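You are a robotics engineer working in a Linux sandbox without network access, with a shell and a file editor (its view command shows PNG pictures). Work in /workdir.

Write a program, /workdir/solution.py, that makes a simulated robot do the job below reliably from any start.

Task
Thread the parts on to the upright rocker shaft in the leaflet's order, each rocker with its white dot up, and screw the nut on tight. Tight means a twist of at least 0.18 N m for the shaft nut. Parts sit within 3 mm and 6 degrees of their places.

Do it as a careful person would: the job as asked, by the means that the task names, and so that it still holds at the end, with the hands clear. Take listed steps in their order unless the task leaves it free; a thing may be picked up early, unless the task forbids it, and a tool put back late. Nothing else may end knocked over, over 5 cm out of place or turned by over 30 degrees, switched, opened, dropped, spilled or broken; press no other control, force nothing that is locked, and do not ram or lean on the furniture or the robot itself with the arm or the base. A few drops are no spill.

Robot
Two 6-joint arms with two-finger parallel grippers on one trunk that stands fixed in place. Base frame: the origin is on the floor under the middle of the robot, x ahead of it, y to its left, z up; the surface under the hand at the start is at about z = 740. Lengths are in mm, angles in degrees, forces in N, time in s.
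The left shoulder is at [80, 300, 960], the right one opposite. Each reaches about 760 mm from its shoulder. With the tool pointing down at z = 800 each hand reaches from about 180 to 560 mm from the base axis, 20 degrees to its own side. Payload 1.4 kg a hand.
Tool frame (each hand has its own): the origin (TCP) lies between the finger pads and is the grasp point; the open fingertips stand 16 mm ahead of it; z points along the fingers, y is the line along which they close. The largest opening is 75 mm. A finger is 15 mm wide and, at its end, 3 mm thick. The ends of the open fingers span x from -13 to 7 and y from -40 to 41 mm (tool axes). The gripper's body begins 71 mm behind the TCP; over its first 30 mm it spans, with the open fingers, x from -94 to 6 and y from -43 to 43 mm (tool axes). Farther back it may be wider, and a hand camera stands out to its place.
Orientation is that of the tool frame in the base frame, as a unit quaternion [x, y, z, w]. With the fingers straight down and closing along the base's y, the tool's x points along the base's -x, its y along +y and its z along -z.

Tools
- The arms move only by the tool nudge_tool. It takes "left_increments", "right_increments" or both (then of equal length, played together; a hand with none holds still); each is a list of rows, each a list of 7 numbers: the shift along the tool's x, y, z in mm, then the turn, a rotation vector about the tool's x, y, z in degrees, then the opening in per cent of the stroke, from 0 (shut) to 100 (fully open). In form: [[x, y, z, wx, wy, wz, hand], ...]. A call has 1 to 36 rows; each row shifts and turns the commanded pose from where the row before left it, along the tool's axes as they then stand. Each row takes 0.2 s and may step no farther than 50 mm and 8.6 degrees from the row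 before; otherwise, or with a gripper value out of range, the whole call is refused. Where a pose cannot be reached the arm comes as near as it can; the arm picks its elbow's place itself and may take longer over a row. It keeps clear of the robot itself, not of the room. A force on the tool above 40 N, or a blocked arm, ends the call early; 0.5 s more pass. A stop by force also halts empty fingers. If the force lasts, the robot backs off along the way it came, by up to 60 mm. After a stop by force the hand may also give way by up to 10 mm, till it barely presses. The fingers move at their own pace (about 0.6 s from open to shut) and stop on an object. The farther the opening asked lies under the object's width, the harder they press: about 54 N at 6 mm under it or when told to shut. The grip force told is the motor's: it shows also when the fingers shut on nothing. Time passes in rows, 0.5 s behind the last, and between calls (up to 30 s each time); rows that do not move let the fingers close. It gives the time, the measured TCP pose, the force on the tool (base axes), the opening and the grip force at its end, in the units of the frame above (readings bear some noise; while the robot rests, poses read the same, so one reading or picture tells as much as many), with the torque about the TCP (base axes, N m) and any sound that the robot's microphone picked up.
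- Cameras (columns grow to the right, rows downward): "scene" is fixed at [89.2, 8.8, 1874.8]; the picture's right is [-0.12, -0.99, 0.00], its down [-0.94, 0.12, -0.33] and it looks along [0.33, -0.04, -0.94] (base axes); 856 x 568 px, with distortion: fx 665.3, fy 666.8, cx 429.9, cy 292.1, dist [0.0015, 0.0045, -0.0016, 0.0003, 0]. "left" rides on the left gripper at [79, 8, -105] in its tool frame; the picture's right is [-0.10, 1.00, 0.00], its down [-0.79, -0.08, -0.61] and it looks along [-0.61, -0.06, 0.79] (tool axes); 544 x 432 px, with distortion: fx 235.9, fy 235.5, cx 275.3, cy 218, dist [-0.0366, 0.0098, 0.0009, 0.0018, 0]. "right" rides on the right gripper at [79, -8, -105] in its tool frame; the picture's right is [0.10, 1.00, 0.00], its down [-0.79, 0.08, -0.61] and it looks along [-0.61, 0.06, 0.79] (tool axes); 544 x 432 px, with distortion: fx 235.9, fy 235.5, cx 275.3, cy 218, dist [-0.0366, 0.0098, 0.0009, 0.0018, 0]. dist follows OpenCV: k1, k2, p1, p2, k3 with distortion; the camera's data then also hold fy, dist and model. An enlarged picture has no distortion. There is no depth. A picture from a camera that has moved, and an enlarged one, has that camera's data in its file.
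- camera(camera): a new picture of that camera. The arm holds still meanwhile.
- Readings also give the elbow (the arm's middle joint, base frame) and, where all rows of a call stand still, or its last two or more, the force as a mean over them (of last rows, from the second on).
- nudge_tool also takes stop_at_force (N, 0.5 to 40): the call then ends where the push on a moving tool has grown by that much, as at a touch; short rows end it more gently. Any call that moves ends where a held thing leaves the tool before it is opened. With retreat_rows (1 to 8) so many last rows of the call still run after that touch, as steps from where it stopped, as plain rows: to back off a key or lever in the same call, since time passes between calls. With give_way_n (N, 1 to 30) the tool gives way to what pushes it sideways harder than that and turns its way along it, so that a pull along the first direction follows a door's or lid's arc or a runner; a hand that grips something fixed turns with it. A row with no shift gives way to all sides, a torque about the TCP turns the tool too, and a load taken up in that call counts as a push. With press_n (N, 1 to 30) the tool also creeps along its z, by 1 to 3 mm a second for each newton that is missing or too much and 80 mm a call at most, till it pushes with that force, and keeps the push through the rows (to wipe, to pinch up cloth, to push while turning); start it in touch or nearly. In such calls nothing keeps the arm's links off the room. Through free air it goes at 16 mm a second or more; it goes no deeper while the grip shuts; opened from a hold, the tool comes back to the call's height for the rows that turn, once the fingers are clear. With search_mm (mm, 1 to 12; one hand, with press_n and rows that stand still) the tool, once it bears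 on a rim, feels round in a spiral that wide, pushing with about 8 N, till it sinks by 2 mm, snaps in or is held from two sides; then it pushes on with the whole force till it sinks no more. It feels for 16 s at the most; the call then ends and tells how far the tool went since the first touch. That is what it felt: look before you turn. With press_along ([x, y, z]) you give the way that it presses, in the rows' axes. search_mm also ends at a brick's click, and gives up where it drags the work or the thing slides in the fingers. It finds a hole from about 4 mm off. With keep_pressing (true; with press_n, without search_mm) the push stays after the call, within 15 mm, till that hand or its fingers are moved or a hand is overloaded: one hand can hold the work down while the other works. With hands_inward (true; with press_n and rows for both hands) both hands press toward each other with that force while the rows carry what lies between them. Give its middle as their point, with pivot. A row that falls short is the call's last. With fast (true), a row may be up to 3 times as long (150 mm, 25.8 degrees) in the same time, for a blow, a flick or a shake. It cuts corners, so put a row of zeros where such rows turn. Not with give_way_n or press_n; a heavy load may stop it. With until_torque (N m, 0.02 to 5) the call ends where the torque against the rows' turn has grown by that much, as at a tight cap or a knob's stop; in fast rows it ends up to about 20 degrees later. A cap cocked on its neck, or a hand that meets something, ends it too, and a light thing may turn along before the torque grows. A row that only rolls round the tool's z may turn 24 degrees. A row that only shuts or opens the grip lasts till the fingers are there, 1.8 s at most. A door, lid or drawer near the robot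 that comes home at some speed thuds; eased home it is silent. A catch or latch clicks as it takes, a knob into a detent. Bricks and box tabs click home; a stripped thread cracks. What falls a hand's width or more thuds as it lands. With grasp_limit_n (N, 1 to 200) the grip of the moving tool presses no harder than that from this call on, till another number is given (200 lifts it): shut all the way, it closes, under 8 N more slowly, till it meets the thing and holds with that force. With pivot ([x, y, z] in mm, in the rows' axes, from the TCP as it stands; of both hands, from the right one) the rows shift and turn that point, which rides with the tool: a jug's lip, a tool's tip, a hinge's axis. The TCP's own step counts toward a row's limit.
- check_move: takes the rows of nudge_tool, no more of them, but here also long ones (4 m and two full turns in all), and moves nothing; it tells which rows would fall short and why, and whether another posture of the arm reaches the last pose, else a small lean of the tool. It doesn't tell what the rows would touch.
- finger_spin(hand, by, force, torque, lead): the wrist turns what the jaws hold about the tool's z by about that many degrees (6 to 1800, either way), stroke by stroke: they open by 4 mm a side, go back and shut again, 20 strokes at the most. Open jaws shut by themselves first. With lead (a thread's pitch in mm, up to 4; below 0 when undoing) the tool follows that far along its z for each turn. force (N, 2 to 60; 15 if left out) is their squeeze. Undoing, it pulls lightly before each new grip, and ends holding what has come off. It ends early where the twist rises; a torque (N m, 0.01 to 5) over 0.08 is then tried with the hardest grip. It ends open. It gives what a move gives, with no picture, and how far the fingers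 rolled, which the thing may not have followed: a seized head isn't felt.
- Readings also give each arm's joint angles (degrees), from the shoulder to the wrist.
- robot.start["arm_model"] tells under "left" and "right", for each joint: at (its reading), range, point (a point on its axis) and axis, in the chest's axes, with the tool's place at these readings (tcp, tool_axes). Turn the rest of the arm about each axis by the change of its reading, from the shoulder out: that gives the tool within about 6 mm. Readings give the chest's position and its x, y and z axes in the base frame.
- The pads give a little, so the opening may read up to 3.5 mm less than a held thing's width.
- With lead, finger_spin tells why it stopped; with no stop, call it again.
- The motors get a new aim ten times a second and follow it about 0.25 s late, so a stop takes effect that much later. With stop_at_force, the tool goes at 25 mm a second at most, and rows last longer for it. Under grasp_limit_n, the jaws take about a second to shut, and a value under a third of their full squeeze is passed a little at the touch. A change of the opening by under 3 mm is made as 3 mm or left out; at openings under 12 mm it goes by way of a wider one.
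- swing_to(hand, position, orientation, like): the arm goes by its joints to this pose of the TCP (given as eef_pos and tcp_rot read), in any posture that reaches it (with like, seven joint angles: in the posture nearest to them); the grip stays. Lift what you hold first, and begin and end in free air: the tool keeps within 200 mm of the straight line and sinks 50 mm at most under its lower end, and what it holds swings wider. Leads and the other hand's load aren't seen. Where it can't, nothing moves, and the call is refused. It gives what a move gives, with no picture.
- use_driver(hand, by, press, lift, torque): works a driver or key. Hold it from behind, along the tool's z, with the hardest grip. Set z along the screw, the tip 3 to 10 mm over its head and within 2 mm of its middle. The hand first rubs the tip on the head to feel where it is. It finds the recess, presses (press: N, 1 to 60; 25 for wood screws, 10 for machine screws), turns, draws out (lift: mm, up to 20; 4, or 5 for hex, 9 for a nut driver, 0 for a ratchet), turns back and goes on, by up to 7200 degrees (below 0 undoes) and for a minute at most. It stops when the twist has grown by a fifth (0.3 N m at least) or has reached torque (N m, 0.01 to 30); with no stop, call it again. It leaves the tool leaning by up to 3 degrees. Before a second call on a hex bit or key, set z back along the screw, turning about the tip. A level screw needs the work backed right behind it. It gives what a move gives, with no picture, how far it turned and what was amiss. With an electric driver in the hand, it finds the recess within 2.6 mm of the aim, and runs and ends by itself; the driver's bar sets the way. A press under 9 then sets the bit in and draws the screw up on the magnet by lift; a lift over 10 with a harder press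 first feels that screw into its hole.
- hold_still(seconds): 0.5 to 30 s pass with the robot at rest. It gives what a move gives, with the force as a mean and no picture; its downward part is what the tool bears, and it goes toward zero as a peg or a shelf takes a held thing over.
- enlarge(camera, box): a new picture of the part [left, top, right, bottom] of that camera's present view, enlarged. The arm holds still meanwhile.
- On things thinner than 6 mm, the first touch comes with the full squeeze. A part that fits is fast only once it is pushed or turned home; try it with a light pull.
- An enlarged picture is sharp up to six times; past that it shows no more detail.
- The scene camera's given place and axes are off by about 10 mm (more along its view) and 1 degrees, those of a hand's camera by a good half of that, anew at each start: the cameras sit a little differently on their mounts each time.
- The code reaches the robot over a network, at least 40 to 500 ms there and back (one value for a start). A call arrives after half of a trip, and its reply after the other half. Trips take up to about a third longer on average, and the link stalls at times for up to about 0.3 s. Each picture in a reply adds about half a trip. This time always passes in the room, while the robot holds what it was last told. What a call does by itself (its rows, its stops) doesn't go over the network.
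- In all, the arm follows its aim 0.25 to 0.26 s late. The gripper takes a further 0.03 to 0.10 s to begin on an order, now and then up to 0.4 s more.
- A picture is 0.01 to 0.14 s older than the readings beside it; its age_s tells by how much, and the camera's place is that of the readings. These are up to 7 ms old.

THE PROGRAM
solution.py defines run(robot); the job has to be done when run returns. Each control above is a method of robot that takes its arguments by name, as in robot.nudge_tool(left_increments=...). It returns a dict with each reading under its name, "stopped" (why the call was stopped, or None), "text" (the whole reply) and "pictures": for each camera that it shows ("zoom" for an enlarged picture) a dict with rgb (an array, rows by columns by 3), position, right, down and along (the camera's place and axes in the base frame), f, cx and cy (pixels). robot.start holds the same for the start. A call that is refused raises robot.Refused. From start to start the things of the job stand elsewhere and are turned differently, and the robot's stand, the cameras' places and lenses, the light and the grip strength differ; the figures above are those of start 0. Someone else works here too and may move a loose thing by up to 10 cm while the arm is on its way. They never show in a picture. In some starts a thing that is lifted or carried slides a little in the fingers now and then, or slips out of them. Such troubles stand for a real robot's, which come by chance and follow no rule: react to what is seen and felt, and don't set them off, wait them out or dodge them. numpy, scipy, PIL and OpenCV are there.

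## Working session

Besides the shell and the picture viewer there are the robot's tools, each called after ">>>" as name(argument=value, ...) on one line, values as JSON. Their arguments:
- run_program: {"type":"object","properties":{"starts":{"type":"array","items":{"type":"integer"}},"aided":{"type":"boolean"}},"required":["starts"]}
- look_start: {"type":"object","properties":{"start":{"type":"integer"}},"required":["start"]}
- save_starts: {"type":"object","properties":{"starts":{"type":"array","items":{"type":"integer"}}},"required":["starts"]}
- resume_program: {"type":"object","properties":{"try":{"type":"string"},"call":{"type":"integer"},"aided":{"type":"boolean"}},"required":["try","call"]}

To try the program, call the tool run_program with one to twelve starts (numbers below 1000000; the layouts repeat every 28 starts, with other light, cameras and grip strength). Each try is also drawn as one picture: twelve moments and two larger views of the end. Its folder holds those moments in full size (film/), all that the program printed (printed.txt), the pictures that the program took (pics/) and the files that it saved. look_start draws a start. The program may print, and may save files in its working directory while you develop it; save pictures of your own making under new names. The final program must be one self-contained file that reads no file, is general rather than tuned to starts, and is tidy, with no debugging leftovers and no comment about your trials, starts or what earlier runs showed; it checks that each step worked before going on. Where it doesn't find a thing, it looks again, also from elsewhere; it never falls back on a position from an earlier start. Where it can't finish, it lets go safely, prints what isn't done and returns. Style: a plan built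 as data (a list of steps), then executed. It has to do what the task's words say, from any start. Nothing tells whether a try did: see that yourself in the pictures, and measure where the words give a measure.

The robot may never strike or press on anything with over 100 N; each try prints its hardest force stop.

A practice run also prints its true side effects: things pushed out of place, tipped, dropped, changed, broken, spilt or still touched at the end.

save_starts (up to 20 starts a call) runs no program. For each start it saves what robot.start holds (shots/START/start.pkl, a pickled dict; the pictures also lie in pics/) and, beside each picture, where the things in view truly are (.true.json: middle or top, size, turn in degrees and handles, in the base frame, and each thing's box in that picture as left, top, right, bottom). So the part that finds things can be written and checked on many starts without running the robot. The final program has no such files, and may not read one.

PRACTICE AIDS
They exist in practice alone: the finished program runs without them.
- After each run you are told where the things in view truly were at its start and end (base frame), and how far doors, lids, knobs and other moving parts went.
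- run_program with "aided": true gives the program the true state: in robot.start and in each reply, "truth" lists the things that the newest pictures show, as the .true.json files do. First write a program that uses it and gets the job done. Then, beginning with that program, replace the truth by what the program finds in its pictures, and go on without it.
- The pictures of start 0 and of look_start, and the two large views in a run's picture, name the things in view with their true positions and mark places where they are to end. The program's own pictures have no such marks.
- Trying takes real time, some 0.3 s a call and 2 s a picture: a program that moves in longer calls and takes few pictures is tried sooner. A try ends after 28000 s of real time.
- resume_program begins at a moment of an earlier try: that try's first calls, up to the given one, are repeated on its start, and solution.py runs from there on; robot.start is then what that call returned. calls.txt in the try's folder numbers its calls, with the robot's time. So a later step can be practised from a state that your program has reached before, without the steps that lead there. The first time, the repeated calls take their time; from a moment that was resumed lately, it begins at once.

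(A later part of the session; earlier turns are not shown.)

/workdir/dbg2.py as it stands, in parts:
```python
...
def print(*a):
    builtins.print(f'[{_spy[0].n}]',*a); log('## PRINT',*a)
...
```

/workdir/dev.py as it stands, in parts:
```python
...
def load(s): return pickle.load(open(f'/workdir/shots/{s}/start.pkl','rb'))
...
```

```bash
cd /workdir && cat src/i_bench.py src/j_plan.py && cat exp_nut2.py resume.sh lg.sh
```

```text
# ---------------------------------------------------------------- the bench

FIXTURE = placed(plate() + shaft(), np.eye(4))
BASE, END = placed(plate(), np.eye(4)), placed(shaft(SHOULDER - 2), pose(-TIP * UP))
SLAB = box((-50, -40, 0), (50, 40, 19)).corners
ROD = box((-12, -12, 0), (12, 12, TIP)).corners
CUPBOARD = box((-1200, 40, -TABLE), (-390, 900, 1200)).corners     # in the plate's frame
DRAG = 0.4     # degrees by which the nut, as it gets tight, drags each part round on the one below


def columns(places, radius, height):
    """Balls that fill upright columns on these places."""
    return np.array([[x, y, TABLE + z, radius] for x, y, _ in places
                     for z in np.arange(radius, height, 1.5 * radius)]).reshape(-1, 4)


def straightened(picture, frame):
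    """A pose of the fixture, set right by where its plate and the end of its shaft show, each by itself."""
    for _ in range(3):
        base = refine([picture], BASE, frame, spread(2, 2, 0, 0, 0, 1), placed(shaft(), frame)).frame
        end = locate(picture, END, base @ pose(TIP * UP), spread(2, 2, 0, 0, 0, 0), tries=1, pitch=0.5).frame
        frame = moved(base, spin=np.degrees(np.cross(base[:3, 2], unit(end[:3, 3] - base[:3, 3]))))
    return frame


class Bench:
    """What is known of the plate with its stack, of the loose parts, and of what else is in the way."""

    def __init__(self, robot):
        self.robot, self.correction = robot, np.eye(4)
        self.plate = self.whole = self.top = None
        self.newest = None     # a part that is on the shaft but not yet known to sit in its place
        self.stack, self.parts, self.strangers, self.walls, self.clearings = [], [], [], [], []

    @property
    def seat(self):
        """How high over the bench the next part comes to sit."""
        return SEAT + sum(part.kind.height for part in self.stack)

    @property
    def seat_yaw(self):
        """The yaw at which the next part is set, so that it ends in line with the plate."""
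        return yaw_of(self.plate) + DRAG * (len(self.stack) + 1)

    @property
    def threaded(self):
        return self.stack + [self.newest] * (self.newest is not None)

    @property
    def finished(self):
        """The parts as they will sit on the shaft."""
        seats = np.cumsum([SEAT] + [kind.height for kind in ORDER])
        return [Part(kind, self.on_shaft(seat)) for kind, seat in zip(ORDER, seats)]

    def loose(self, kind):
        return [part for part in self.parts if part.kind is kind]

    def on_shaft(self, height):
        return moved(self.plate, height * UP)

    def away(self, frame):
        """How far a thing is from the shaft."""
        return norm(frame[:2, 3] - self.plate[:2, 3])

    def overview(self):
        shot = self.robot.camera(camera="scene")["pictures"]["scene"]
        self.whole = Picture(shot, self.correction @ camera_pose(shot))
        return self.whole

    def picture(self, points, margin):
        shot = zoom(self.robot, "scene", self.whole, points, margin, 6.0)
        return Picture(shot, self.correction @ camera_pose(shot))

    def find_plate(self, charts):
        """Finds the plate among the lumps on some charts, and from its upright shaft how the scene camera is tilted."""
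        for sizes, chart in itertools.product(((24, 55), (7, 24)), charts):
            for place, _ in sorted(chart.lumps(*sizes), key=lambda lump: norm(lump[0][:2])):
                picture = self.picture([place, place + TIP * UP], 70)
                guesses = [level(place, yaw) for yaw in range(0, 180, 10)]
                rough = best_fit(picture, FIXTURE, guesses, 45, spread(25, 25, 12, 1, 1, 20), pitch=2.0).frame
                fit = locate(picture, FIXTURE, level(rough[:3, 3], yaw_of(rough)), spread(3, 3, 12, 1, 1, 2), (), 40)
                if fit.quality > 0.56:
                    seen = straightened(picture, fit.frame)
                    upright = turn_vector(level(UP, yaw_of(seen)) @ inverse(seen))
                    found = on_table(swung(seen, picture.frame[:3, 3], upright), picture)
                    self.correction = found @ inverse(seen) @ self.correction
                    self.plate = moved(found, spin=UP * 180 * (found[:2, 1] @ found[:2, 3] < 0))
                    return True
        return False

    def chart(self, picture):
        chart = Chart(picture)
        for corners in [carry(self.plate, SLAB), carry(self.plate, ROD)] + [part.corners for part in self.threaded]:
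            chart.account_for(corners)
        return chart

    def survey(self):
        """Brings the list of loose things up to date from the scene camera."""
        chart = self.chart(self.overview())
        self.parts = [part for part in self.parts if chart.wood[chart.under(part.balls[:, :3])].mean() < 0.3]
        self.strangers = [place for place in self.strangers if not chart.wood[cell_of(place)]]
        self.note_lumps(chart, self.picture)
        self.walls, self.top = chart.walls(), chart.top
        self.clearings = [place for place in chart.clearings() if 120 < norm(place - self.plate[:3, 3]) < 290]

    def note_lumps(self, chart, closer):
        """Looks closely at each lump that is new."""
        for part in self.parts:
            chart.account_for(part.corners)
        picture = None
        for place, _ in chart.lumps(7, 24):
            known = [*self.strangers, *(ball[:3] for part in self.parts for ball in part.balls)]
            if norm(place - self.plate[:3, 3]) > 520 or any(norm(place[:2] - other[:2]) < 14 for other in known):
                continue
            if picture is None or not picture.shows(picture.project(place + ring_points(50, 0, 30)[0])).all():
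                picture = closer([place], 55)
            part = identify(picture, place, placed(shaft(), self.plate))
            if part is None:
                self.strangers.append(place)
            elif all(norm(part.frame[:3, 3] - other.frame[:3, 3]) > 15 for other in self.parts):
                self.parts.append(part)

    def find_on_shaft(self, kind):
        """The part of this kind that the scene camera shows on the shaft over the stack, or None."""
        self.overview()
        picture = self.picture([self.on_shaft(height)[:3, 3] for height in (self.seat, TIP)], 42)
        yaws = range(0, 360, 10) if kind.sides else [0]
        for heights in ([self.seat], np.arange(self.seat + 8, TIP, 10)):
            guesses = [moved(self.on_shaft(height), spin=yaw * UP) for height in heights for yaw in yaws]
            fit = best_fit(picture, kind.solids, guesses, 3, spread(1, 1, 3, 1, 1, 20), placed(shaft(), self.plate))
            sight, aside = fit.frame[:3, 3] - picture.frame[:3, 3], (self.plate - fit.frame)[:2, 3]
            frame = moved(fit.frame, sight * (aside @ sight[:2]) / (sight[:2] @ sight[:2]))
            height = frame[2, 3] - TABLE
            if fit.quality > max(kind.least, 0.5) and self.away(frame) < 2 and height > self.seat - 5:
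                return Part(kind, level(self.on_shaft(height)[:3, 3], yaw_of(frame)))
        return None

    def room(self, things=None, with_shaft=True):
        """What is in the way: the fixed things and these parts, or all the parts as they are."""
        slab = carry(self.plate, list(itertools.product(range(-40, 41, 16), range(-30, 31, 15), [7])))
        balls = [np.c_[slab, np.full(len(slab), 11)], columns(self.strangers, 16, 60), columns(self.walls, 10, 140)]
        balls += [part.balls for part in (self.parts + self.threaded if things is None else things)]
        balls += [columns([self.plate[:3, 3]], 8, TIP)] * with_shaft
        return Room(balls, [Block(carry(self.plate, CUPBOARD), drawn=False)], self.top)

    def room_without(self, part):
        return self.room([other for other in self.parts if other is not part] + self.threaded)

    def room_off_shaft(self):
        return self.room(self.parts, with_shaft=False)


# ---------------------------------------------------------------- choosing holds

HOVER, BACK_OFF, WIDE, SPARE = 55.0, 55.0, 48.0, 15.0
OVER_TIP = TIP + 25
LEAN_HEIGHT = TIP - 55      # a part can go down so far before the hand has to lean clear of the shaft
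LOW_LEAN, FIRST_TURN = 60, 50
Hold = namedtuple("Hold", "arm slant lean askew")
Course = namedtuple("Course", "merit first last lean drop")
Choice = namedtuple("Choice", "merit how part hold goal")


def ease(arm, poses, room, opening):
    """For each row of poses the reach and the room that there is to spare; under zero it cannot be done."""
    spare = np.minimum(arm.freedom(poses.reshape(-1, 4, 4)).reshape(len(poses), -1).min(1), SPARE)
    able = spare > 0
    if able.any():
        gaps = room.clearance(arm.side, poses[able].reshape(-1, 4, 4), opening).reshape(able.sum(), -1).min(1)
        spare[able] = np.minimum(spare[able], 1.5 * gaps - 1.5)
    return spare


def backed_off(poses):
    return poses @ pose((0, 0, -BACK_OFF))


def holds_of(sides, arms, leans=range(5, 51, 5)):
    slants = [(side + off, abs(off)) for side in sides for off in range(-24, 25, 8)]
    return [Hold(arm, slant, lean, askew) for arm in arms for lean in leans
            for slant, askew in slants or [(slant, 0) for slant in range(0, 360, 15)]]


def hand_on(frame, height, slant, lean):
    """The pose of a hand with its fingertips at this height on a part's axis."""
    return grip_pose(frame[:3, 3] + height * UP, yaw_of(frame) + slant, lean)


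def bench_ease(holds, frame, height, opening, room):
    """How well each hold can come down on a part that lies on the bench in this pose."""
    merits = np.zeros(len(holds))
    for arm in {hold.arm for hold in holds}:
        chosen = [number for number, hold in enumerate(holds) if hold.arm is arm]
        slants, leans, askew = np.array([holds[number][1:] for number in chosen], float).T
        poses = np.repeat(hand_on(frame, height, slants, leans)[:, None], 3, 1)
        poses[..., 2, 3] += [0, 20, HOVER]
        spare = ease(arm, poses, room, opening)
        sideways = wrap(yaw_of(frame) + slants - to_polar(arm.side, frame)[1])
        awkward = ((leans - 30) / 40) ** 2 + (askew / 40) ** 2 + (sideways / 250) ** 2
        merits[chosen] = np.minimum(spare, spare / (1 + awkward))
    return merits


def suits_shaft(kind, hold):
    """Whether what juts out of the part stays clear of the fingers when they lean low."""
    return hold.askew <= (8 if kind is PEDESTAL else 16)


def best_course(bench, room, kind, hold):
    """The best headings and lean with which a hold takes a part over the tip and down to its seat."""
    arm, seat = hold.arm, bench.seat
    if not suits_shaft(kind, hold):
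        return Course(-1, 0, 0, 0, 0)
    bearing = to_polar(arm.side, bench.plate)[1]
    if kind.sides:
        last = bearing + wrap(bench.seat_yaw + hold.slant - bearing)
        headings = [(first, last) for first in np.linspace(last, bearing, 4)]
    else:
        headings = [(first, first - FIRST_TURN * (kind is NUT)) for first in bearing + np.arange(-45, 46, 15)]
    leans = [hold.lean] * (seat >= LEAN_HEIGHT) + [LOW_LEAN] * (kind not in (COLLAR, NUT))
    ways = [(*pair, lean, drop) for pair in headings for lean in leans for drop in ([0] if bench.stack else [0, 7, 14])]
    middle = max(LEAN_HEIGHT, seat + 3)
    stops = np.array([[(OVER_TIP, first, hold.lean), (middle, first, hold.lean), (middle, first, lean),
                       (middle, last, lean), (seat + drop, last, lean)] for first, last, lean, drop in ways])
    poses = grip_pose(bench.plate[:3, 3] + (stops[..., :1] + kind.grip_height) * UP, stops[..., 1], stops[..., 2])
    merits = ease(arm, np.concatenate([poses, backed_off(poses[:, -1:])], 1), room, kind.width + 14)
    merits /= [1 + abs(first - last) / 400 + drop / 10 + (lean != leans[0]) for first, last, lean, drop in ways]
    return Course(merits.max(), *ways[merits.argmax()])


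def best_regrip(bench, arms, part):
    """The hold on a part on the shaft, and the turn with it, that bring the part nearest to its place."""
    kind, room = part.kind, bench.room_off_shaft()
    wanted = wrap(bench.seat_yaw - yaw_of(part.frame)) if kind.sides else 0
    turns = [wanted] + [share * way for share in (0.75, 0.5, 0.3) for way in (wanted, wanted - 360 * np.sign(wanted))
                        if abs(wanted) > 20]
    heights = np.array([part.frame[2, 3]] * 2 + [TABLE + bench.seat]) + kind.grip_height
    places = np.c_[np.tile(bench.plate[:2, 3], (3, 1)), heights]
    options = [(0.0, None, None)]
    for hold, angle in itertools.product(holds_of(kind.sides, arms, [LOW_LEAN]), turns):
        if suits_shaft(kind, hold):
            poses = grip_pose(places, yaw_of(part.frame) + hold.slant + angle * np.array([0, 0.5, 1]), hold.lean)
            spare = ease(hold.arm, np.vstack([poses, backed_off(poses[::2])])[None], room, kind.width + 18)[0]
            options.append((min(spare, 8) / (20 + abs(wrap(wanted - angle)) + hold.askew), hold, angle))
    _, hold, angle = max(options, key=lambda option: option[0])
    if hold is None:
        raise Trouble(f"no hand can take the {kind.name} where it sits on the shaft")
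    return hold, angle


def best_strokes(bench, arms):
    """The arm, the lean, the first heading and the clockwise span with which the nut can be turned farthest."""
    room, options = bench.room_off_shaft(), []
    for arm, lean in itertools.product(arms, range(25, 51, 5)):
        headings = to_polar(arm.side, bench.plate)[1] - np.linspace(-60, 60, 17)
        poses = grip_pose(bench.on_shaft(THREAD_START + NUT.grip_height)[:3, 3], headings, lean)
        spare = ease(arm, np.stack([poses, backed_off(poses)], 1), room, WIDE)
        if (spare > 4).any():
            run = largest(spare > 4)
            merit = run.sum() + spare[run].min() / 5 - lean / 20
            options.append((merit, arm, lean, headings[run][0], np.ptp(headings[run])))
    best = max(options, key=lambda option: option[0], default=None)
    if best is None or best[-1] < 20:
        raise Trouble("no hand can turn the nut")
    return best[1:]


def best_clearing(bench, arm):
    """The pose on the bench in which a hand can best set down what it holds."""
    places = np.array([level(place, yaw) for place in bench.clearings[:14] for yaw in range(0, 360, 15)])
    if not len(places):
        raise Trouble("there is no room on the bench")
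    poses = np.repeat((places @ inverse(arm.load.frame))[:, None], 2, 1)
    poses[..., 2, 3] += [0, HOVER]
    return places[ease(arm, poses, bench.room(), WIDE).argmax()]


def best_pick(parts, picks, goals):
    """The merit, the part and the number of the hold that suits both the picking and what follows."""
    merits = np.minimum(picks, goals)
    merits *= 1 + 0.01 * (picks + goals) * (merits > 0)
    which, number = np.unravel_index(merits.argmax(), merits.shape)
    return merits.max(), parts[which], number


def relays(bench, parts, holds, picks, goals):
    """Choices that lay a part down in a clearing, once or twice, to take it from there with a better hold."""
    kind, room = parts[0].kind, bench.room(bench.parts + bench.finished)
    places = [level(place, yaw) for place in bench.clearings[:14] for yaw in range(0, 360, 30 if kind.sides else 90)]
    eases = np.array([bench_ease(holds, place, kind.grip_height, WIDE, room) for place in places])
    for _ in range(2 if places else 0):
        onward = np.minimum(eases, goals).max(1, keepdims=True)
        worth = np.minimum(eases, onward) * (1 + 0.005 * np.maximum(eases + onward, 0))
        goals = worth.max(0)
        merit, part, number = best_pick(parts, picks, goals)
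        yield Choice(0.25 * merit, "lay", part, holds[number], places[worth[:, number].argmax()])
        goals = 0.25 * goals


def slides(bench, part, holds):
    """Choices that slide a part, with the fingertips in its bore, to where it is easier to take."""
    kind, room = part.kind, bench.room_without(part)
    hooks = holds_of((), {hold.arm for hold in holds}, (30, 40, 50))
    at_start = bench_ease(hooks, part.frame, kind.height + 1, 0, room)
    for shift in np.vstack([ring_points(length, 0, length / 2)[0] for length in (45, 90)]):
        frames = [moved(part.frame, share * shift) for share in np.linspace(0, 1, 12)]
        gaps = [room.gap(kind.balls_at(frame)) for frame in frames]
        if min(gaps) > min(gaps[0], 4) - 0.3 and room.inland(frames[-1]) > 40 and bench.away(frames[-1]) > 90:
            merits = np.min([at_start] + [bench_ease(hooks, f, kind.height + 1, 0, room) for f in frames[5::6]], 0)
            after = bench_ease(holds, frames[-1], kind.grip_height, WIDE, room).max()
            merit = min(merits.max(), max(after, 0.1)) * (1 + 0.01 * after) / (25 + 0.05 * norm(shift))
            yield Choice(merit, "slide", part, hooks[merits.argmax()], frames[-1])


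def best_courses(bench, kind, holds):
    room = bench.room_off_shaft()
    keys = [hold if kind.sides else hold._replace(slant=0) for hold in holds]
    courses = {key: best_course(bench, room, kind, key) for key in set(keys)}
    return [courses[key] for key in keys]


def pick_eases(bench, parts, holds):
    return np.array([bench_ease(holds, part.frame, part.kind.grip_height, WIDE, bench.room_without(part))
                     for part in parts])


def is_like(hold, other):
    return hold.arm is other.arm and abs(hold.lean - other.lean) <= 5 and abs(wrap(hold.slant - other.slant)) <= 15


def choose(bench, arms, parts, tried):
    """What to do next with one of these parts: take it to the shaft, or first lay or slide it elsewhere."""
    kind = parts[0].kind
    holds = holds_of(kind.sides, arms)
    courses = best_courses(bench, kind, holds)
    goals = np.array([course.merit for course in courses])
    picks = pick_eases(bench, parts, holds) * [0.75 ** sum(is_like(hold, other) for other in tried) for hold in holds]
    merit, part, number = best_pick(parts, picks, goals)
    choices = [Choice(merit, "take", part, holds[number], courses[number])]
    if merit < 4:
        choices += relays(bench, parts, holds, picks, goals)
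    if max(choice.merit for choice in choices) < 0.5:
        choices += [choice for part in parts for choice in slides(bench, part, holds)]
    best = max(choices, key=lambda choice: choice.merit)
    if best.merit <= 0:
        raise Trouble(f"no hand can take a {kind.name} from where it lies")
    return best


def eviction(bench, arms):
    """A choice that gets a part into the open which the stack would later make hard to take, or None."""
    for part in sorted(bench.parts, key=lambda part: bench.away(part.frame)):
        holds = holds_of(part.kind.sides, arms)
        far, later = (bench_ease(holds, part.frame, part.kind.grip_height, WIDE, room).max()
                      for room in (bench.room([], with_shaft=False), bench.room(bench.finished)))
        if later < min(6, 0.7 * far) or bench.away(part.frame) < 70:
            picks = pick_eases(bench, [part], holds)
            goals = np.array([course.merit for course in best_courses(bench, part.kind, holds)])
            choices = [*relays(bench, [part], holds, picks, goals), *slides(bench, part, holds)]
            best = max(choices, key=lambda choice: choice.merit, default=None)
            if best and best.merit > 0:
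                return best
    return None

def experiment(job):
    bench, nut, kind = job.bench, job.bench.newest, NUT
    arm, lean, first, span = best_strokes(bench, job.arms); R=job.robot
    def around(angles, press=0.0):
        return grip_pose(nut.frame[:3, 3] + (kind.grip_height - press) * UP, first - angles, lean)
    def tr(tag):
        arm.picture(nut.corners,60); T=near_truth(bench.plate[:3,3],45,930); log('## EXP',tag,[(t[0],t[3],t[4]) for t in T])
    def reads(tag,n):
        T=[list(arm.torque)]; F=[]
        for _ in range(n):
            o=R.hold_still(seconds=0.5); T.append(o[arm.name+'_torque']); F.append(o[arm.name+'_contact_force'])
        log('## EXP',tag,'Tz',[t[2] for t in T],'mean',np.mean(T,0).round(2),'F',np.mean(F,0).round(1) if F else '', 'o',arm.opening)
    arm.open_to(WIDE, grasp_limit_n=FULL)
    arm.travel(backed_off(around(0)), bench.room())
    nut.frame = job.see_on_shaft(arm, nut)
    arm.move([around(0)], 8.0)
    o=R.check_move(**{arm.name+'_increments':arm.rest()}); log('## EXP',list(o))
    log('## EXP',arm.name,lean,span)
    for stroke in range(40):
        if stroke % 4 == 0: nut.frame = job.see_on_shaft(arm, nut)
        arm.settle(around(0)); tr('before')
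        job.take_hold(arm, nut, FULL)
        tw = arm.wring(around(steps_between(0, span, 8.0), 1.0), SNUG)
        hit=arm.hitch
        job.let_go(arm, WIDE)
        angle = wrap(first + 180 - yaw_of(arm.pose)); log('## EXP turned',round(angle),hit is not None)
        nut.frame[2, 3] = max(nut.frame[2, 3] - PITCH * angle / 360, TABLE + bench.seat - 2)
        arm.move(around(steps_between(angle, 0, 8.0)), 17.0)
        if hit: break
    for angle in (20,20,20,20,20,20,53):
        arm.settle(around(0))
        arm.wring(around(steps_between(0, angle, 8.0), 1.0), None); reads(f'dry {angle}',4)
        arm.move(around(steps_between(angle, 0, 8.0)), 17.0); arm.settle(around(0)); tr('before')
        job.take_hold(arm, nut, FULL)
        arm.wring(around(steps_between(0, angle, 8.0), 1.0), None); reads(f'loaded {angle}',3)
        job.let_go(arm, WIDE)
        arm.move(around(steps_between(angle, 0, 8.0)), 17.0)
    tr('end')
#!/bin/bash
# resume.sh RUN STEP [expfile] : debug build that goes on from that step
cd /workdir; ./build.sh dbg; f=$(ls runs/$1*/state_$(printf %02d $2)_*.z | head -1); n=$(echo $f | sed 's/.*_\([0-9]*\)\.z/\1/')
echo "RESUME=($2,$n,'$(base64 -w0 $f)')" >> solution.py; [ -n "$3" ] && cat $3 >> solution.py; echo "resume $(dirname $f | xargs basename) call $n"
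#!/bin/bash
# compact log: lg.sh RUN from to   (call numbers)
python3 - "$@" <<'PY'
import sys,re,glob
d=glob.glob(f'/workdir/runs/{sys.argv[1]}*')[0]; a,b=(int(x) for x in sys.argv[2:4]); only=len(sys.argv)>4; n=0; out=[]
for l in open(d+'/log.txt'):
    l=l.rstrip(); m=re.match(r'(\d+) ',l)
    if m: n=int(m[1])
    if not a<=n<=b: continue
    if m and (' enlarge ' in l or ' camera ' in l): continue
    l=re.sub(r'\[\s+','[',re.sub(r'\s+',' ',l)).replace(' heard=None','').replace(' stop=None','').replace(' {}','').replace("'grasp_limit_n': ",'N').replace('array','')
    l=re.sub(r' pos\[[^]]*\]','',l).replace(', ',' ').replace('. ',' ').replace('.]',']')
    if l.startswith(' >'):
        if not only: out[-1]+=l
    elif not(only and m and 'stop=' not in l and 'heard' not in l): out.append(l[:200] if not only else f'{n} '+l[:170])
print('\n'.join(out))
PY
```

```bash
cd /workdir && cat dbg2.py && ls runs | tail -30 && ls runs/032* | head -30
```

```text
# ---- tracing (development only)
import traceback, base64, builtins
_spy=[None]
def log(*a):
    _spy[0].f.write(' '.join(str(x) for x in a)+'\n'); _spy[0].f.flush()
def print(*a):
    builtins.print(f'[{_spy[0].n}]',*a); log('## PRINT',*a)
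def near_truth(place,r=60,low=700):
    T=getattr(_spy[0],'truth',None) or []
    return [(t['name'][:3],*t['centre'],t['yaw'],t.get('tilt')) for t in sorted(T,key=lambda t:t['centre'][2]) if norm(np.array(t['centre'][:2])-place[:2])<r and t['centre'][2]>low and 'yaw' in t]
_locate=locate
def locate(picture,solids,prior,doubt,screens=(),tries=24,pitch=1.0):
    t=time.process_time(); fit=_locate(picture,solids,prior,doubt,screens,tries,pitch)
    who=traceback.extract_stack(limit=4); who=[w.name for w in who if w.name not in('locate','find','wrapped')][-1]
    extra=''
    if who=='see_load':
        tr=[t for t in near_truth(fit.frame[:3,3],30) if abs(t[3]-fit.frame[2,3]-8)<9]; extra=f'yaw {yaw_of(fit.frame):.1f} z {fit.frame[2,3]:.1f} tilt {tilt_of(fit.frame):.1f} true {[(t[3:]) for t in tr]}'
    log(f'# fit d{_n[0]+1:03d} {who} q{fit.quality:.2f} d',difference(fit.frame,prior).round(1),extra)
    im=draw(picture,solids,fit.frame,screens); _n[0]+=1; cv2.imwrite(f'd{_n[0]:03d}_{who}.jpg',im); return fit
_choose=choose
def choose(bench,arms,parts,*a):
    t=time.process_time(); c=_choose(bench,arms,parts,*a)
    log('## choice',c.how,c.part.kind.name,c.part.frame[:2,3].round(),round(yaw_of(c.part.frame)),c.hold.arm.name,c.hold[1:],f'm{c.merit:.1f}',tuple(np.round(c.goal,1).tolist()) if c.how=='take' else (c.goal[:2,3].round(),round(yaw_of(c.goal))),f'cpu{time.process_time()-t:.1f}'); return c
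_ev=eviction
def eviction(bench,arms):
    c=_ev(bench,arms)
    if c: log('## evict',c.how,c.part.kind.name,c.part.frame[:2,3].round(),round(yaw_of(c.part.frame)),c.hold.arm.name,c.hold[1:],f'm{c.merit:.1f}',c.goal[:2,3].round(),round(yaw_of(c.goal)))
    return c
_identify=identify
def identify(picture,place,screens=()):
    p=_identify(picture,place,screens); log('## lump',place[:2],p and (p.kind.name,p.frame[:2,3].round(),round(yaw_of(p.frame)),round(tilt_of(p.frame)))); return p
_bf=best_fit
def best_fit(picture,solids,guesses,reach,doubt,screens=(),pitch=1.2):
    fit=_bf(picture,solids,guesses,reach,doubt,screens,pitch); who=traceback.extract_stack(limit=2)[0].name
    if who not in('identify','find_plate'):
        _n[0]+=1; log(f'# best d{_n[0]:03d} {who} q{fit.quality:.2f}',fit.frame[:3,3].round(1),f'yaw {yaw_of(fit.frame):.1f} tilt {tilt_of(fit.frame):.1f}'); cv2.imwrite(f'd{_n[0]:03d}_{who}.jpg',draw(picture,solids,fit.frame,screens))
    return fit
_fos=Bench.find_on_shaft
def fos(self,kind,*a):
    p=_fos(self,kind,*a); log('## stack',kind.name,p and difference(p.frame,self.on_shaft(self.seat)).round(1)[[2,5]],'truth',[(t[0],*t[3:]) for t in near_truth(self.plate[:3,3],45,760)]); return p
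Bench.find_on_shaft=fos
_follow=Arm.follow
def follow(self,poses,step=40.0,free=True,**o):
    r=_follow(self,poses,step,free,**o); who=[w.name for w in traceback.extract_stack(limit=5) if w.name not in('follow','move','travel','settle')][-1]
    log('   >',who,'miss',self.miss(poses[-1]).round(1),'free %.0f'%self.freedom(np.array(poses)).min()); return r
Arm.follow=follow
_cc=Arm.calibrate_camera
def cc(self):
    _cc(self); log('## mount',round(self.mount_quality,2),difference(self.mount,self.told_mount))
Arm.calibrate_camera=cc
def _plain(x):
    if isinstance(x,Part): return ('Part',x.kind.name,x.frame)
    if isinstance(x,list): return [_plain(y) for y in x]
    return x
def _rich(x):
    if isinstance(x,tuple) and x and isinstance(x[0],str) and x[0]=='Part': return Part([k for k in KINDS if k.name==x[1]][0],x[2])
    if isinstance(x,list): return [_rich(y) for y in x]
    return x
def dump_state(job,name):
    objs=[job,job.bench,*job.arms]
    S=[{k:_plain(v) for k,v in vars(o).items() if k not in('robot','bench','arms','whole','reply','lens','rng')} for o in objs]
    S[2]['lens'],S[3]['lens']=[dict(a.lens,rgb=a.lens['rgb']*0) for a in job.arms]
    import zlib; open(name,'wb').write(zlib.compress(pickle.dumps(S)))
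_co=carry_out
def carry_out(job,step):
    i=[s is step for s in PLAN].index(True); log(f'## STEP {i} {step.name} at call {_spy[0].n}'); dump_state(job,f'state_{i:02d}_{_spy[0].n}.z')
    return _co(job,step)
RESUME=None
_run=run
def run(robot):
    if RESUME:
        import zlib; i,n,blob=RESUME; S=pickle.loads(zlib.decompress(base64.b64decode(blob)))
        robot.start.setdefault('pictures',{}); robot.start['pictures'].update(left=S[2]['lens'],right=S[3]['lens'])
        if 'left_eef_pos' not in robot.start: robot.start.update({k:v for k,v in robot.hold_still(seconds=0.5).items() if k!='pictures'}); n+=1
    _spy[0]=Spy(robot); t=time.process_time()
    try:
        if RESUME:
            _spy[0].n=n; job=Job(_spy[0])
            for o,s in zip([job,job.bench,*job.arms],S): vars(o).update({k:_rich(v) for k,v in s.items()})
            job.bench.overview()
            if 'experiment' in globals(): experiment(job)
            else:
                for step in PLAN[i:]:
                    if not carry_out(job,step): print('Not done',step.name); break
        else: _run(_spy[0])
    except Exception: traceback.print_exc(limit=-4)
    pickle.dump(({a:b for a,b in robot.start.items() if a!='pictures'},_spy[0].rec),open('rec.pkl','wb'))
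    print('cpu',round(time.process_time()-t))
020_start2
021_start2
022_start14
022_start2
023_start2
024_start2
025_start2
026_start2
027_start2
028_start2
029_start0
029_start23
029_start4
029_start5
030_start11
030_start21
030_start23
030_start3
030_start4
030_start5
031_start57
031_start62
031_start63
031_start64
031_start65
031_start69
031_start71
031_start73
032_start64
033_start63
calls.txt
d001_see_on_shaft.jpg
d002_see_on_shaft.jpg
d003_see_on_shaft.jpg
d004_see_on_shaft.jpg
d005_see_on_shaft.jpg
d006_see_on_shaft.jpg
film
film.png
log.txt
pics
printed.txt
rec.pkl
solution.py
```

```bash
cd /workdir && grep "EXP" runs/032_start64/log.txt | cut -c1-260; echo; grep "EXP" runs/033_start63/log.txt | cut -c1-260; cat runs/032_start64/printed.txt | tail -30
```

```text
## EXP ['stopped', 'text', 'every row is in reach', 'truth', 'pictures']
## EXP left 50 120.0
## EXP before [('exh', 941.0, -86.0), ('end', 952.0, 117.0), ('sha', 971.0, 95.0)]
## EXP turned 119 False
## EXP before [('exh', 941.0, -86.0), ('end', 952.0, 117.0), ('sha', 971.0, -23.0)]
## EXP turned 120 False
## EXP before [('exh', 941.0, -86.0), ('end', 952.0, 117.0), ('sha', 970.0, -142.0)]
## EXP turned 119 False
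## EXP before [('exh', 941.0, -86.0), ('end', 952.0, 117.0), ('sha', 970.0, 100.0)]
## EXP turned 119 False
## EXP before [('exh', 941.0, -86.0), ('end', 952.0, 117.0), ('sha', 969.0, -19.0)]
## EXP turned 119 False
## EXP before [('exh', 941.0, -86.0), ('end', 952.0, 117.0), ('sha', 969.0, -137.0)]
## EXP turned 119 False
## EXP before [('exh', 941.0, -86.0), ('end', 952.0, 117.0), ('sha', 968.0, 104.0)]
## EXP turned 119 False
## EXP before [('exh', 941.0, -86.0), ('end', 952.0, 117.0), ('sha', 968.0, -16.0)]
## EXP turned 119 False
## EXP before [('exh', 941.0, -86.0), ('end', 952.0, 117.0), ('sha', 967.0, -136.0)]
## EXP turned 119 False
## EXP before [('exh', 941.0, -86.0), ('end', 952.0, 117.0), ('sha', 967.0, 105.0)]
## EXP turned 119 False
## EXP before [('exh', 941.0, -86.0), ('end', 952.0, 117.0), ('sha', 966.0, -15.0)]
## EXP turned 119 False
## EXP before [('exh', 941.0, -86.0), ('end', 952.0, 117.0), ('sha', 966.0, -134.0)]
## EXP turned 120 False
## EXP before [('exh', 941.0, -86.0), ('end', 952.0, 117.0), ('sha', 965.0, 106.0)]
## EXP turned 119 False
## EXP before [('exh', 941.0, -86.0), ('end', 952.0, 117.0), ('sha', 965.0, -14.0)]
## EXP turned 119 False
## EXP before [('exh', 941.0, -86.0), ('end', 952.0, 117.0), ('sha', 964.0, -134.0)]
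## EXP turned 120 False
## EXP before [('exh', 941.0, -86.0), ('end', 952.0, 117.0), ('sha', 964.0, 105.0)]
## EXP turned 120 False
## EXP before [('exh', 941.0, -86.0), ('end', 952.0, 117.0), ('sha', 963.0, -15.0)]
## EXP turned 120 False
## EXP before [('exh', 941.0, -86.0), ('end', 952.0, 117.0), ('sha', 963.0, -135.0)]
## EXP turned 67 True
## EXP dry 20 Tz [0.04, 0.05, 0.03, 0.03, 0.05] mean [0.03 0.01 0.04] F [ 1.5 -3.   0.5] o 48.1
## EXP before [('exh', 941.0, -89.0), ('end', 952.0, 114.0), ('sha', 963.0, 158.0)]
## EXP loaded 20 Tz [0.1, 0.02, -0.01, 0.07] mean [-0.2  -0.09  0.05] F [ 1.2 -2.   0.5] o 26.2
## EXP dry 20 Tz [0.1, 0.06, 0.07, 0.07, 0.05] mean [0.03 0.02 0.07] F [ 1.4 -2.9  1. ] o 48.2
## EXP before [('exh', 941.0, -89.0), ('end', 952.0, 113.0), ('sha', 963.0, 142.0)]
## EXP loaded 20 Tz [0.15, 0.16, 0.19, 0.18] mean [-0.   -0.04  0.17] F [ 1.7 -4.3  1.1] o 26.6
## EXP dry 20 Tz [0.05, 0.03, 0.02, 0.03, 0.04] mean [0.03 0.   0.03] F [ 1.1 -2.6  0.5] o 47.8
## EXP before [('exh', 941.0, -91.0), ('end', 952.0, 111.0), ('sha', 963.0, 123.0)]
## EXP loaded 20 Tz [0.19, 0.2, 0.14, 0.19] mean [-0.11 -0.04  0.18] F [ 1.3 -3.5  0.7] o 26.2
## EXP dry 20 Tz [0.05, 0.02, 0.04, 0.04, 0.04] mean [ 0.03 -0.01  0.04] F [ 2.6 -2.8  0.9] o 48.1
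## EXP before [('exh', 941.0, -92.0), ('end', 952.0, 110.0), ('sha', 963.0, 114.0)]
## EXP loaded 20 Tz [0.18, 0.16, 0.18, 0.19] mean [-0.06 -0.    0.18] F [ 2.3 -3.5  0.8] o 26.6
## EXP dry 20 Tz [0.01, 0.04, 0.01, 0.0, 0.02] mean [0.04 0.   0.02] F [ 2.  -3.2  1. ] o 47.8
## EXP before [('exh', 941.0, -93.0), ('end', 951.0, 109.0), ('sha', 962.0, 104.0)]
## EXP loaded 20 Tz [0.28, 0.26, 0.26, 0.27] mean [-0.1   0.08  0.27] F [ 1.6 -3.7  1.3] o 26.3
## EXP dry 20 Tz [0.06, 0.0, 0.09, 0.06, 0.04] mean [ 0.03 -0.01  0.05] F [ 1.6 -2.9  0.8] o 48.2
## EXP before [('exh', 940.0, -95.0), ('end', 951.0, 106.0), ('sha', 962.0, 88.0)]
## EXP loaded 20 Tz [0.27, 0.25, 0.27, 0.25] mean [-0.1   0.08  0.26] F [ 1.7 -3.3  0.8] o 26.2
## EXP dry 53 Tz [0.0, 0.05, 0.07, 0.0, 0.01] mean [0.03 0.04 0.03] F [ 1.8 -1.8  0.6] o 48.2
## EXP before [('exh', 940.0, -96.0), ('end', 951.0, 105.0), ('sha', 962.0, 86.0)]
## EXP loaded 53 Tz [0.32, 0.22, 0.18, 0.19] mean [-0.09  0.13  0.23] F [ 1.7 -2.3  0.3] o 26.6
## EXP end [('exh', 940.0, -99.0), ('end', 951.0, 103.0), ('sha', 962.0, 73.0)]

## EXP ['stopped', 'text', 'every row is in reach', 'truth', 'pictures']
## EXP right 50 120.0
## EXP before [('exh', 941.0, -84.0), ('end', 952.0, 73.0), ('sha', 971.0, -90.0)]
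## EXP turned 120 False
## EXP before [('exh', 941.0, -84.0), ('end', 952.0, 73.0), ('sha', 971.0, 152.0)]
## EXP turned 120 False
## EXP before [('exh', 941.0, -84.0), ('end', 952.0, 73.0), ('sha', 970.0, 33.0)]
## EXP turned 119 False
## EXP before [('exh', 941.0, -84.0), ('end', 952.0, 73.0), ('sha', 970.0, -84.0)]
## EXP turned 120 False
## EXP before [('exh', 941.0, -84.0), ('end', 952.0, 73.0), ('sha', 969.0, 157.0)]
## EXP turned 119 False
## EXP before [('exh', 941.0, -84.0), ('end', 952.0, 73.0), ('sha', 969.0, 38.0)]
## EXP turned 119 False
## EXP before [('exh', 941.0, -84.0), ('end', 952.0, 73.0), ('sha', 968.0, -80.0)]
## EXP turned 120 False
## EXP before [('exh', 941.0, -84.0), ('end', 952.0, 73.0), ('sha', 968.0, 160.0)]
## EXP turned 119 False
## EXP before [('exh', 941.0, -84.0), ('end', 952.0, 73.0), ('sha', 967.0, 41.0)]
## EXP turned 120 False
## EXP before [('exh', 941.0, -84.0), ('end', 952.0, 73.0), ('sha', 967.0, -79.0)]
## EXP turned 120 False
## EXP before [('exh', 941.0, -84.0), ('end', 952.0, 73.0), ('sha', 966.0, 161.0)]
## EXP turned 120 False
## EXP before [('exh', 941.0, -84.0), ('end', 952.0, 73.0), ('sha', 966.0, 41.0)]
## EXP turned 119 False
## EXP before [('exh', 941.0, -84.0), ('end', 952.0, 73.0), ('sha', 965.0, -78.0)]
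## EXP turned 120 False
## EXP before [('exh', 941.0, -84.0), ('end', 952.0, 73.0), ('sha', 965.0, 162.0)]
## EXP turned 120 False
## EXP before [('exh', 941.0, -84.0), ('end', 952.0, 73.0), ('sha', 964.0, 41.0)]
## EXP turned 120 False
## EXP before [('exh', 941.0, -84.0), ('end', 952.0, 73.0), ('sha', 964.0, -79.0)]
## EXP turned 119 False
## EXP before [('exh', 941.0, -84.0), ('end', 952.0, 73.0), ('sha', 963.0, 161.0)]
## EXP turned 119 False
## EXP before [('exh', 941.0, -84.0), ('end', 952.0, 73.0), ('sha', 963.0, 41.0)]
## EXP turned 60 True
## EXP dry 20 Tz [0.07, 0.05, 0.01, 0.05, 0.04] mean [0.   0.02 0.04] F [ 3.7 -0.   1.1] o 48.0
## EXP before [('exh', 941.0, -86.0), ('end', 952.0, 69.0), ('sha', 963.0, -19.0)]
## EXP loaded 20 Tz [0.1, 0.11, 0.11, 0.11] mean [0.05 0.16 0.11] F [ 4.6 -0.7  1. ] o 26.0
## EXP dry 20 Tz [0.05, 0.05, 0.03, 0.05, 0.03] mean [0.01 0.04 0.04] F [ 3.8 -0.   1. ] o 48.0
## EXP before [('exh', 941.0, -87.0), ('end', 952.0, 68.0), ('sha', 963.0, -39.0)]
## EXP loaded 20 Tz [0.22, 0.15, 0.18, 0.15] mean [0.03 0.07 0.18] F [ 4.4 -0.6  1.2] o 26.7
## EXP dry 20 Tz [0.01, 0.05, 0.03, 0.04, 0.04] mean [0.   0.03 0.03] F [ 4.3 -0.1  0.6] o 47.7
## EXP before [('exh', 941.0, -89.0), ('end', 952.0, 67.0), ('sha', 963.0, -58.0)]
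## EXP loaded 20 Tz [0.27, 0.18, 0.22, 0.22] mean [0.16 0.07 0.22] F [ 4.2  0.1 -0.2] o 26.0
## EXP dry 20 Tz [0.07, 0.04, 0.04, 0.04, 0.0] mean [0.01 0.03 0.04] F [4.  0.  1.2] o 48.0
## EXP before [('exh', 941.0, -90.0), ('end', 952.0, 66.0), ('sha', 963.0, -69.0)]
## EXP loaded 20 Tz [0.22, 0.24, 0.24, 0.2] mean [0.   0.01 0.22] F [ 3.9 -0.7  1.1] o 26.8
## EXP dry 20 Tz [0.08, 0.06, 0.06, 0.02, 0.03] mean [0.02 0.01 0.05] F [ 3.8 -0.4  0.9] o 47.8
## EXP before [('exh', 941.0, -91.0), ('end', 951.0, 64.0), ('sha', 962.0, -83.0)]
## EXP loaded 20 Tz [0.3, 0.21, 0.28, 0.29] mean [-0.04 -0.02  0.27] F [ 4.9 -0.4  1. ] o 26.1
## EXP dry 20 Tz [0.03, 0.07, 0.03, 0.02, 0.02] mean [0.   0.03 0.03] F [ 3.4 -0.2  0.9] o 48.1
## EXP before [('exh', 940.0, -93.0), ('end', 951.0, 62.0), ('sha', 962.0, -97.0)]
## EXP loaded 20 Tz [0.31, 0.26, 0.24, 0.23] mean [0.02 0.03 0.26] F [ 4.9 -0.3  0.2] o 26.0
## EXP dry 53 Tz [0.05, 0.07, 0.06, 0.03, -0.01] mean [-0.02  0.04  0.04] F [3.4 0.4 0.4] o 48.0
## EXP before [('exh', 940.0, -94.0), ('end', 951.0, 61.0), ('sha', 962.0, -98.0)]
## EXP loaded 53 Tz [0.5, 0.34, 0.33, 0.29] mean [-0.1   0.05  0.37] F [4.7 0.7 0.4] o 26.4
## EXP end [('exh', 940.0, -98.0), ('end', 951.0, 57.0), ('sha', 962.0, -126.0)]
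[689] cpu 2
```

```bash
cd /workdir && cat dbg.py | head -60; for d in runs/029* runs/03[01]*; do echo -n "$d "; ls $d | grep state_29 | tr '\n' ' '; python3 - $d <<'E'
import sys,pickle
try:
    s,rec=pickle.load(open(sys.argv[1]+'/rec.pkl','rb'))
except Exception as e: print(e); sys.exit()
import numpy as np
g={'left':0,'right':0}
for r in rec:
    o=[x for x in r if isinstance(x,dict) and 'left_gripper_force' in x]
    for x in o:
        for k in g: g[k]=max(g[k],x[k+'_gripper_force'])
print(g)
E
done
```

```text
# ---- debugging aids (development only)
import pickle, time
np.set_printoptions(precision=2,suppress=True,linewidth=220)
def draw(pic,solids,T,screens=(),im=None,col=(0,255,0),pitch=1.2):
    P,_=outline(solids,carry(inverse(T),pic.frame[:3,3]),pitch,[(s,inverse(T)@f) for s,f in screens]); uv=pic.project(carry(T,P))
    if im is None: im=(255*(pic.rgb[:,:,::-1]/255.)**.65).astype(np.uint8).copy()
    for u,v in uv[pic.shows(uv)]: cv2.circle(im,(int(round(u)),int(round(v))),0,col,-1)
    return im
_n=[0]
def save(im,name):
    _n[0]+=1; cv2.imwrite(f'd{_n[0]:03d}_{name}.png',im)
class Spy:
    def __init__(s,r): s.r=r; s.start=r.start; s.Refused=r.Refused; s.n=0; s.f=open('log.txt','w'); s.rec=[]; s.keys=set(r.start)
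    def __getattr__(s,k):
        def call(**kw):
            o=getattr(s.r,k)(**kw); s.n+=1
            if k=='nudge_tool':
                h='left' if 'left_increments' in kw else 'right'
                s.f.write(f"{s.n} t{o['time']} {h} rows{len(kw[h+'_increments'])} g{kw[h+'_increments'][-1][6]:.0f} { {a:b for a,b in kw.items() if 'incr' not in a} } pos{o[h+'_eef_pos']} o{o[h+'_opening']} gf{o[h+'_gripper_force']} F{o[h+'_contact_force']} T{o[h+'_torque']} heard={o.get('heard')} stop={o['stopped']}\n")
                s.rec.append((s.n,h,kw,{a:b for a,b in o.items() if a not in('pictures','truth')}))
                extra={a:b for a,b in o.items() if a not in s.keys and a not in('heard','stopped','text') and 'mean force' not in a and 'allow a turn' not in a and a!='stops so far' and 'stopped in' not in a}
                if extra: s.f.write(f"# extra {extra}\n")
            else: s.f.write(f"{s.n} {k} {kw}\n")
            if o.get('truth'): s.truth=o['truth']
            s.f.flush(); return o
        return call
runs/029_start0 state_29_543.z {'left': 54.3, 'right': 54.8}
runs/029_start23 {'left': 0.2, 'right': 59.7}
runs/029_start4 {'left': 58.7, 'right': 58.7}
runs/029_start5 {'left': 58.5, 'right': 58.5}
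runs/030_start11 state_29_515.z {'left': 54.7, 'right': 54.8}
runs/030_start21 state_29_612.z {'left': 51.8, 'right': 51.6}
runs/030_start23 state_29_526.z {'left': 44.2, 'right': 59.8}
runs/030_start3 state_29_514.z {'left': 58.6, 'right': 58.7}
runs/030_start4 state_29_539.z {'left': 58.8, 'right': 58.5}
runs/030_start5 state_29_607.z {'left': 58.7, 'right': 58.8}
runs/031_start57 state_29_617.z {'left': 51.7, 'right': 51.7}
runs/031_start62 state_29_457.z {'left': 51.9, 'right': 51.6}
runs/031_start63 state_29_560.z {'left': 60.7, 'right': 60.8}
runs/031_start64 state_29_476.z {'left': 50.7, 'right': 50.6}
runs/031_start65 state_29_477.z {'left': 58.7, 'right': 58.7}
runs/031_start69 state_29_574.z {'left': 50.7, 'right': 50.6}
runs/031_start71 state_29_569.z {'left': 50.6, 'right': 50.6}
runs/031_start73 state_29_526.z {'left': 59.5, 'right': 59.6}
```

```bash
cd /workdir && cat src/h_kinds.py && sed -n 100,160p src/b_shapes.py
```

```text
# ---------------------------------------------------------------- the parts

class Kind:
    """A kind of part.

    height and width are its hub's, and the fingers take it at grip_height. They come from one of its sides (headings
    from its own x; none for a round part). balls cover what juts out. Its paint, at the points named, differs from
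    wood in redness and yellowness by amounts within tint. A fit counts from the quality least.
    """

    def __init__(self, name, shape, height, width, grip_height, least, paint, tint, sides=(), balls=(), dot=None):
        self.name, self.height, self.width, self.grip_height = name, height, width, grip_height
        self.solids, self.least, self.sides, self.dot = placed(shape, np.eye(4)), least, sides, dot
        self.paint, self.tint = np.array(paint, float), np.array(tint, float)
        self.balls = np.array([(0, 0, height / 2, width / 2 + 1), *balls], float)
        lows, highs = self.balls[:, :2] - self.balls[:, 3:], self.balls[:, :2] + self.balls[:, 3:]
        self.corners = box((*lows.min(0), 0), (*highs.max(0), height)).corners

    def balls_at(self, frame):
        return np.c_[carry(frame, self.balls[:, :3]), self.balls[:, 3]]

    def looks_right(self, picture, fit):
        """Whether the paint and the dot agree with a fit. Where glare hides a metal's tint, a closer fit has to do."""
        wood = tone_at(picture, fit.frame[:3, 3] * [1, 1, 0] + TABLE * UP + ring_points(48, 0, 5)[0])
        paint = tone_at(picture, carry(fit.frame, self.paint))
        tint = (paint - wood)[:2]
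        tinted = ((tint > self.tint[:, 0]) & (tint < self.tint[:, 1])).all()
        if self.dot:
            contrast = tone_at(picture, carry(fit.frame, self.dot + ring_points(1.5, 0, 1)[0])) - paint
            return tinted and contrast[2] > 0.02 and norm(contrast) > 0.5
        return tinted or (paint[2] - wood[2] > 0.35 and fit.quality > self.least + 0.2)


def tone_at(picture, points):
    return np.median(tones(sample(picture.rgb, picture.project(points))), 0)


def rocker_kind(name, nose, tint):
    paint = [(-14, 3, 12), (-14, -3, 12), (-18, 0, 12), (-17, 3, 12), (-17, -3, 12)]
    balls = [(18, 0, 7, 9), (nose, 0, 7, 8), (-26, 6, 7, 8), (-26, -6, 7, 8)]
    return Kind(name, rocker(nose), 14, 25, 9.5, 0.45, paint, tint, (0, 180), balls, (12 + nose * 0.22, 0.4, 12))


GREY = [(-3.4, 0.2), (-3.2, -0.7)]
INLET = rocker_kind("blue inlet rocker", 32, [(-20, -1.4), (-20, -1.8)])
EXHAUST = rocker_kind("red exhaust rocker", 36, [(0.2, 20), (-4, 0.5)])
PEDESTAL = Kind("pedestal", pedestal(), 18, 27.2, 13.5, 0.40, [(x, y, 18) for x in (-5, 0, 5) for y in (-17, -22)],
                GREY, (90, -90), [(x, -26, 9, 10) for x in (-17, 0, 17)])
SPRING = Kind("spring", spring(), 20, 21.3, 13.5, 0.45, ring_points(9, 19.5, 4)[0], [(-30, -1.8), (-1.4, 9)])
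COLLAR = Kind("collar", collar(), 8, 25.8, 7.3, 0.68, ring_points(10.2, 8, 4)[0], GREY)
NUT = Kind("nut", nut(), 14, 28.6, 10.3, 0.42, ring_points(10, 14, 4)[0], [(-3, 3), (1.0, 20)])
KINDS = [INLET, EXHAUST, PEDESTAL, SPRING, COLLAR, NUT]
ORDER = [INLET, PEDESTAL, EXHAUST, SPRING] * 2 + [INLET, PEDESTAL, EXHAUST, COLLAR]     # as the leaflet has it


class Part:
    def __init__(self, kind, frame):
        self.kind, self.frame = kind, frame

    @property
    def balls(self):
        return self.kind.balls_at(self.frame)

    @property
    def corners(self):
        return carry(self.frame, self.kind.corners)

    @property
    def solids(self):
        return [(solid, self.frame @ frame) for solid, frame in self.kind.solids]


def best_fit(picture, solids, guesses, reach, doubt, screens=(), pitch=1.2):
    """Tries all the guesses roughly, and the likeliest ones closely."""
    fits = []
    for _, rough in search(picture, solids, guesses, reach, screens, 1.0, 2 * pitch, keep=4):
        turned = [moved(rough, spin=UP * angle) for angle in (-4, -2, 0, 2, 4)]
        (_, start), = search(picture, solids, turned, 2.5, screens, 4.0, 1.3 * pitch)
        fits.append(refine([picture], solids, start, doubt, screens, pitch=pitch))
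    return max(fits, key=lambda fit: fit.quality)


def identify(picture, place, screens=()):
    """The part that lies near a place on the bench, or None."""
    found = [(0.0, None)]
    for kind in KINDS:
        guesses = [level(place, yaw) for yaw in (range(0, 360, 10) if kind.sides else [0])]
        fit = best_fit(picture, kind.solids, guesses, 25, spread(20, 20, 0, 0, 0, 20), screens)
        if kind.looks_right(picture, fit):
            merit = (fit.quality - kind.least) * (3 if kind.sides else 1)
            found.append((merit, Part(kind, on_table(fit.frame, picture))))
    return max(found, key=lambda pair: pair[0])[1]


def on_table(frame, picture):
    """The frame moved along the line of sight to the height of the bench, and made level."""
    sight = frame[:3, 3] - picture.frame[:3, 3]
    return level(frame[:3, 3] + sight * (TABLE - frame[2, 3]) / sight[2], yaw_of(frame))
            Turned([(2.8, -12.4), (2.8, 13.3)], frame=across)]


def pedestal():
    holes = [Spot(3.35, pose((x, y, 9), turn([90, 0, 0]))) for x in (-18, 18) for y in (-23.9, -32.1)]
    return [bush(13.6, 18, 0.6, 1.0, [(13.6, 0.6), (13, 18), (13.6, 17.4), (7.4, 1), (7.4, 17), (8.4, 18)]),
            prism([(9, -10), (12, -24), (-12, -24), (-9, -10)], 0, 18),
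            bevelled((24, 4, 9), 1.0, pose((0, -28, 9)))] + holes


def spring():
    return [Turned([(10.65, 0.4), (10.65, 19.5)], [(7.5, 0.4), (7.5, 19.5)])]


def collar():
    return [Turned([(12.9, 0.2), (12.9, 7.8)], [(7.5, 0.2), (7.5, 7.8)])]


def nut():
    return [Turned([(10.25, 0), (10.25, 4), (14.3, 4.05), (14.3, 12.7), (13.6, 14)], [(5.4, 0), (5.4, 13.5)],
                   rims=[(10.25, 0), (14.3, 4.05), (13.6, 14), (5.4, 13.5), (5.4, 0)])]


SEAT, SHOULDER, THREAD_START, TIP = 30.0, 213.7, 224.5, 230.7


def plate():
    bolts = [Turned([(5.8, 10.3), (5.8, 15.7), (2.8, 15.8), (2.8, 18.5)], frame=pose((x, y, 0)),
                    rims=[(5.8, 10.3), (5.8, 15.7), (2.8, 18.5)]) for x in (-38.9, 38.9) for y in (-28.9, 28.9)]
    slab = Block([(x * (49.8 - inset), y * (39.8 - inset), z) for x in (1, -1) for y in (1, -1)
                  for inset, z in ((0, 0.5), (0, 7.5), (2.5, 10.3))])
    return [slab, Turned([(16.85, 10.3), (16.85, 23.5)]), Turned([(11.7, 23.5), (11.7, 29.6)])] + bolts


def shaft(start=SEAT):
    return [Turned([(6.92, start), (6.92, SHOULDER), (4.7, SHOULDER + 2.4), (4.7, TIP - 2.5), (3.7, TIP)],
                   rims=[(6.92, SHOULDER), (3.7, TIP)])]


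def placed(shape, frame):
    """The solids of a shape as (solid, frame) pairs."""
    return [(solid, frame @ solid.frame) for solid in shape]


def outline(solids, eye, pitch, screens=()):
    """Points and tangents on those edges of the solids that can be seen from the eye."""
    points, tangents = [], []
    for solid, frame in solids:
        for p, t in solid.edges(carry(inverse(frame), eye), pitch):
            points.append(carry(frame, p))
            tangents.append(t @ frame[:3, :3].T)
    points, tangents = np.vstack(points), np.vstack(tangents)
    steps = np.r_[0.4, 0.8, 1.4, 2.2, 3.2, np.arange(4.5, 30, 2), np.arange(32, 90, 5)]
    for solid, frame in list(solids) + list(screens):
        back = inverse(frame)
        start = carry(back, points)
        way = unit(carry(back, eye) - start)
        seen = ~solid.holds(start[:, None] + steps[:, None] * way[:, None]).any(1)
        points, tangents = points[seen], tangents[seen]
    return points, tangents
```

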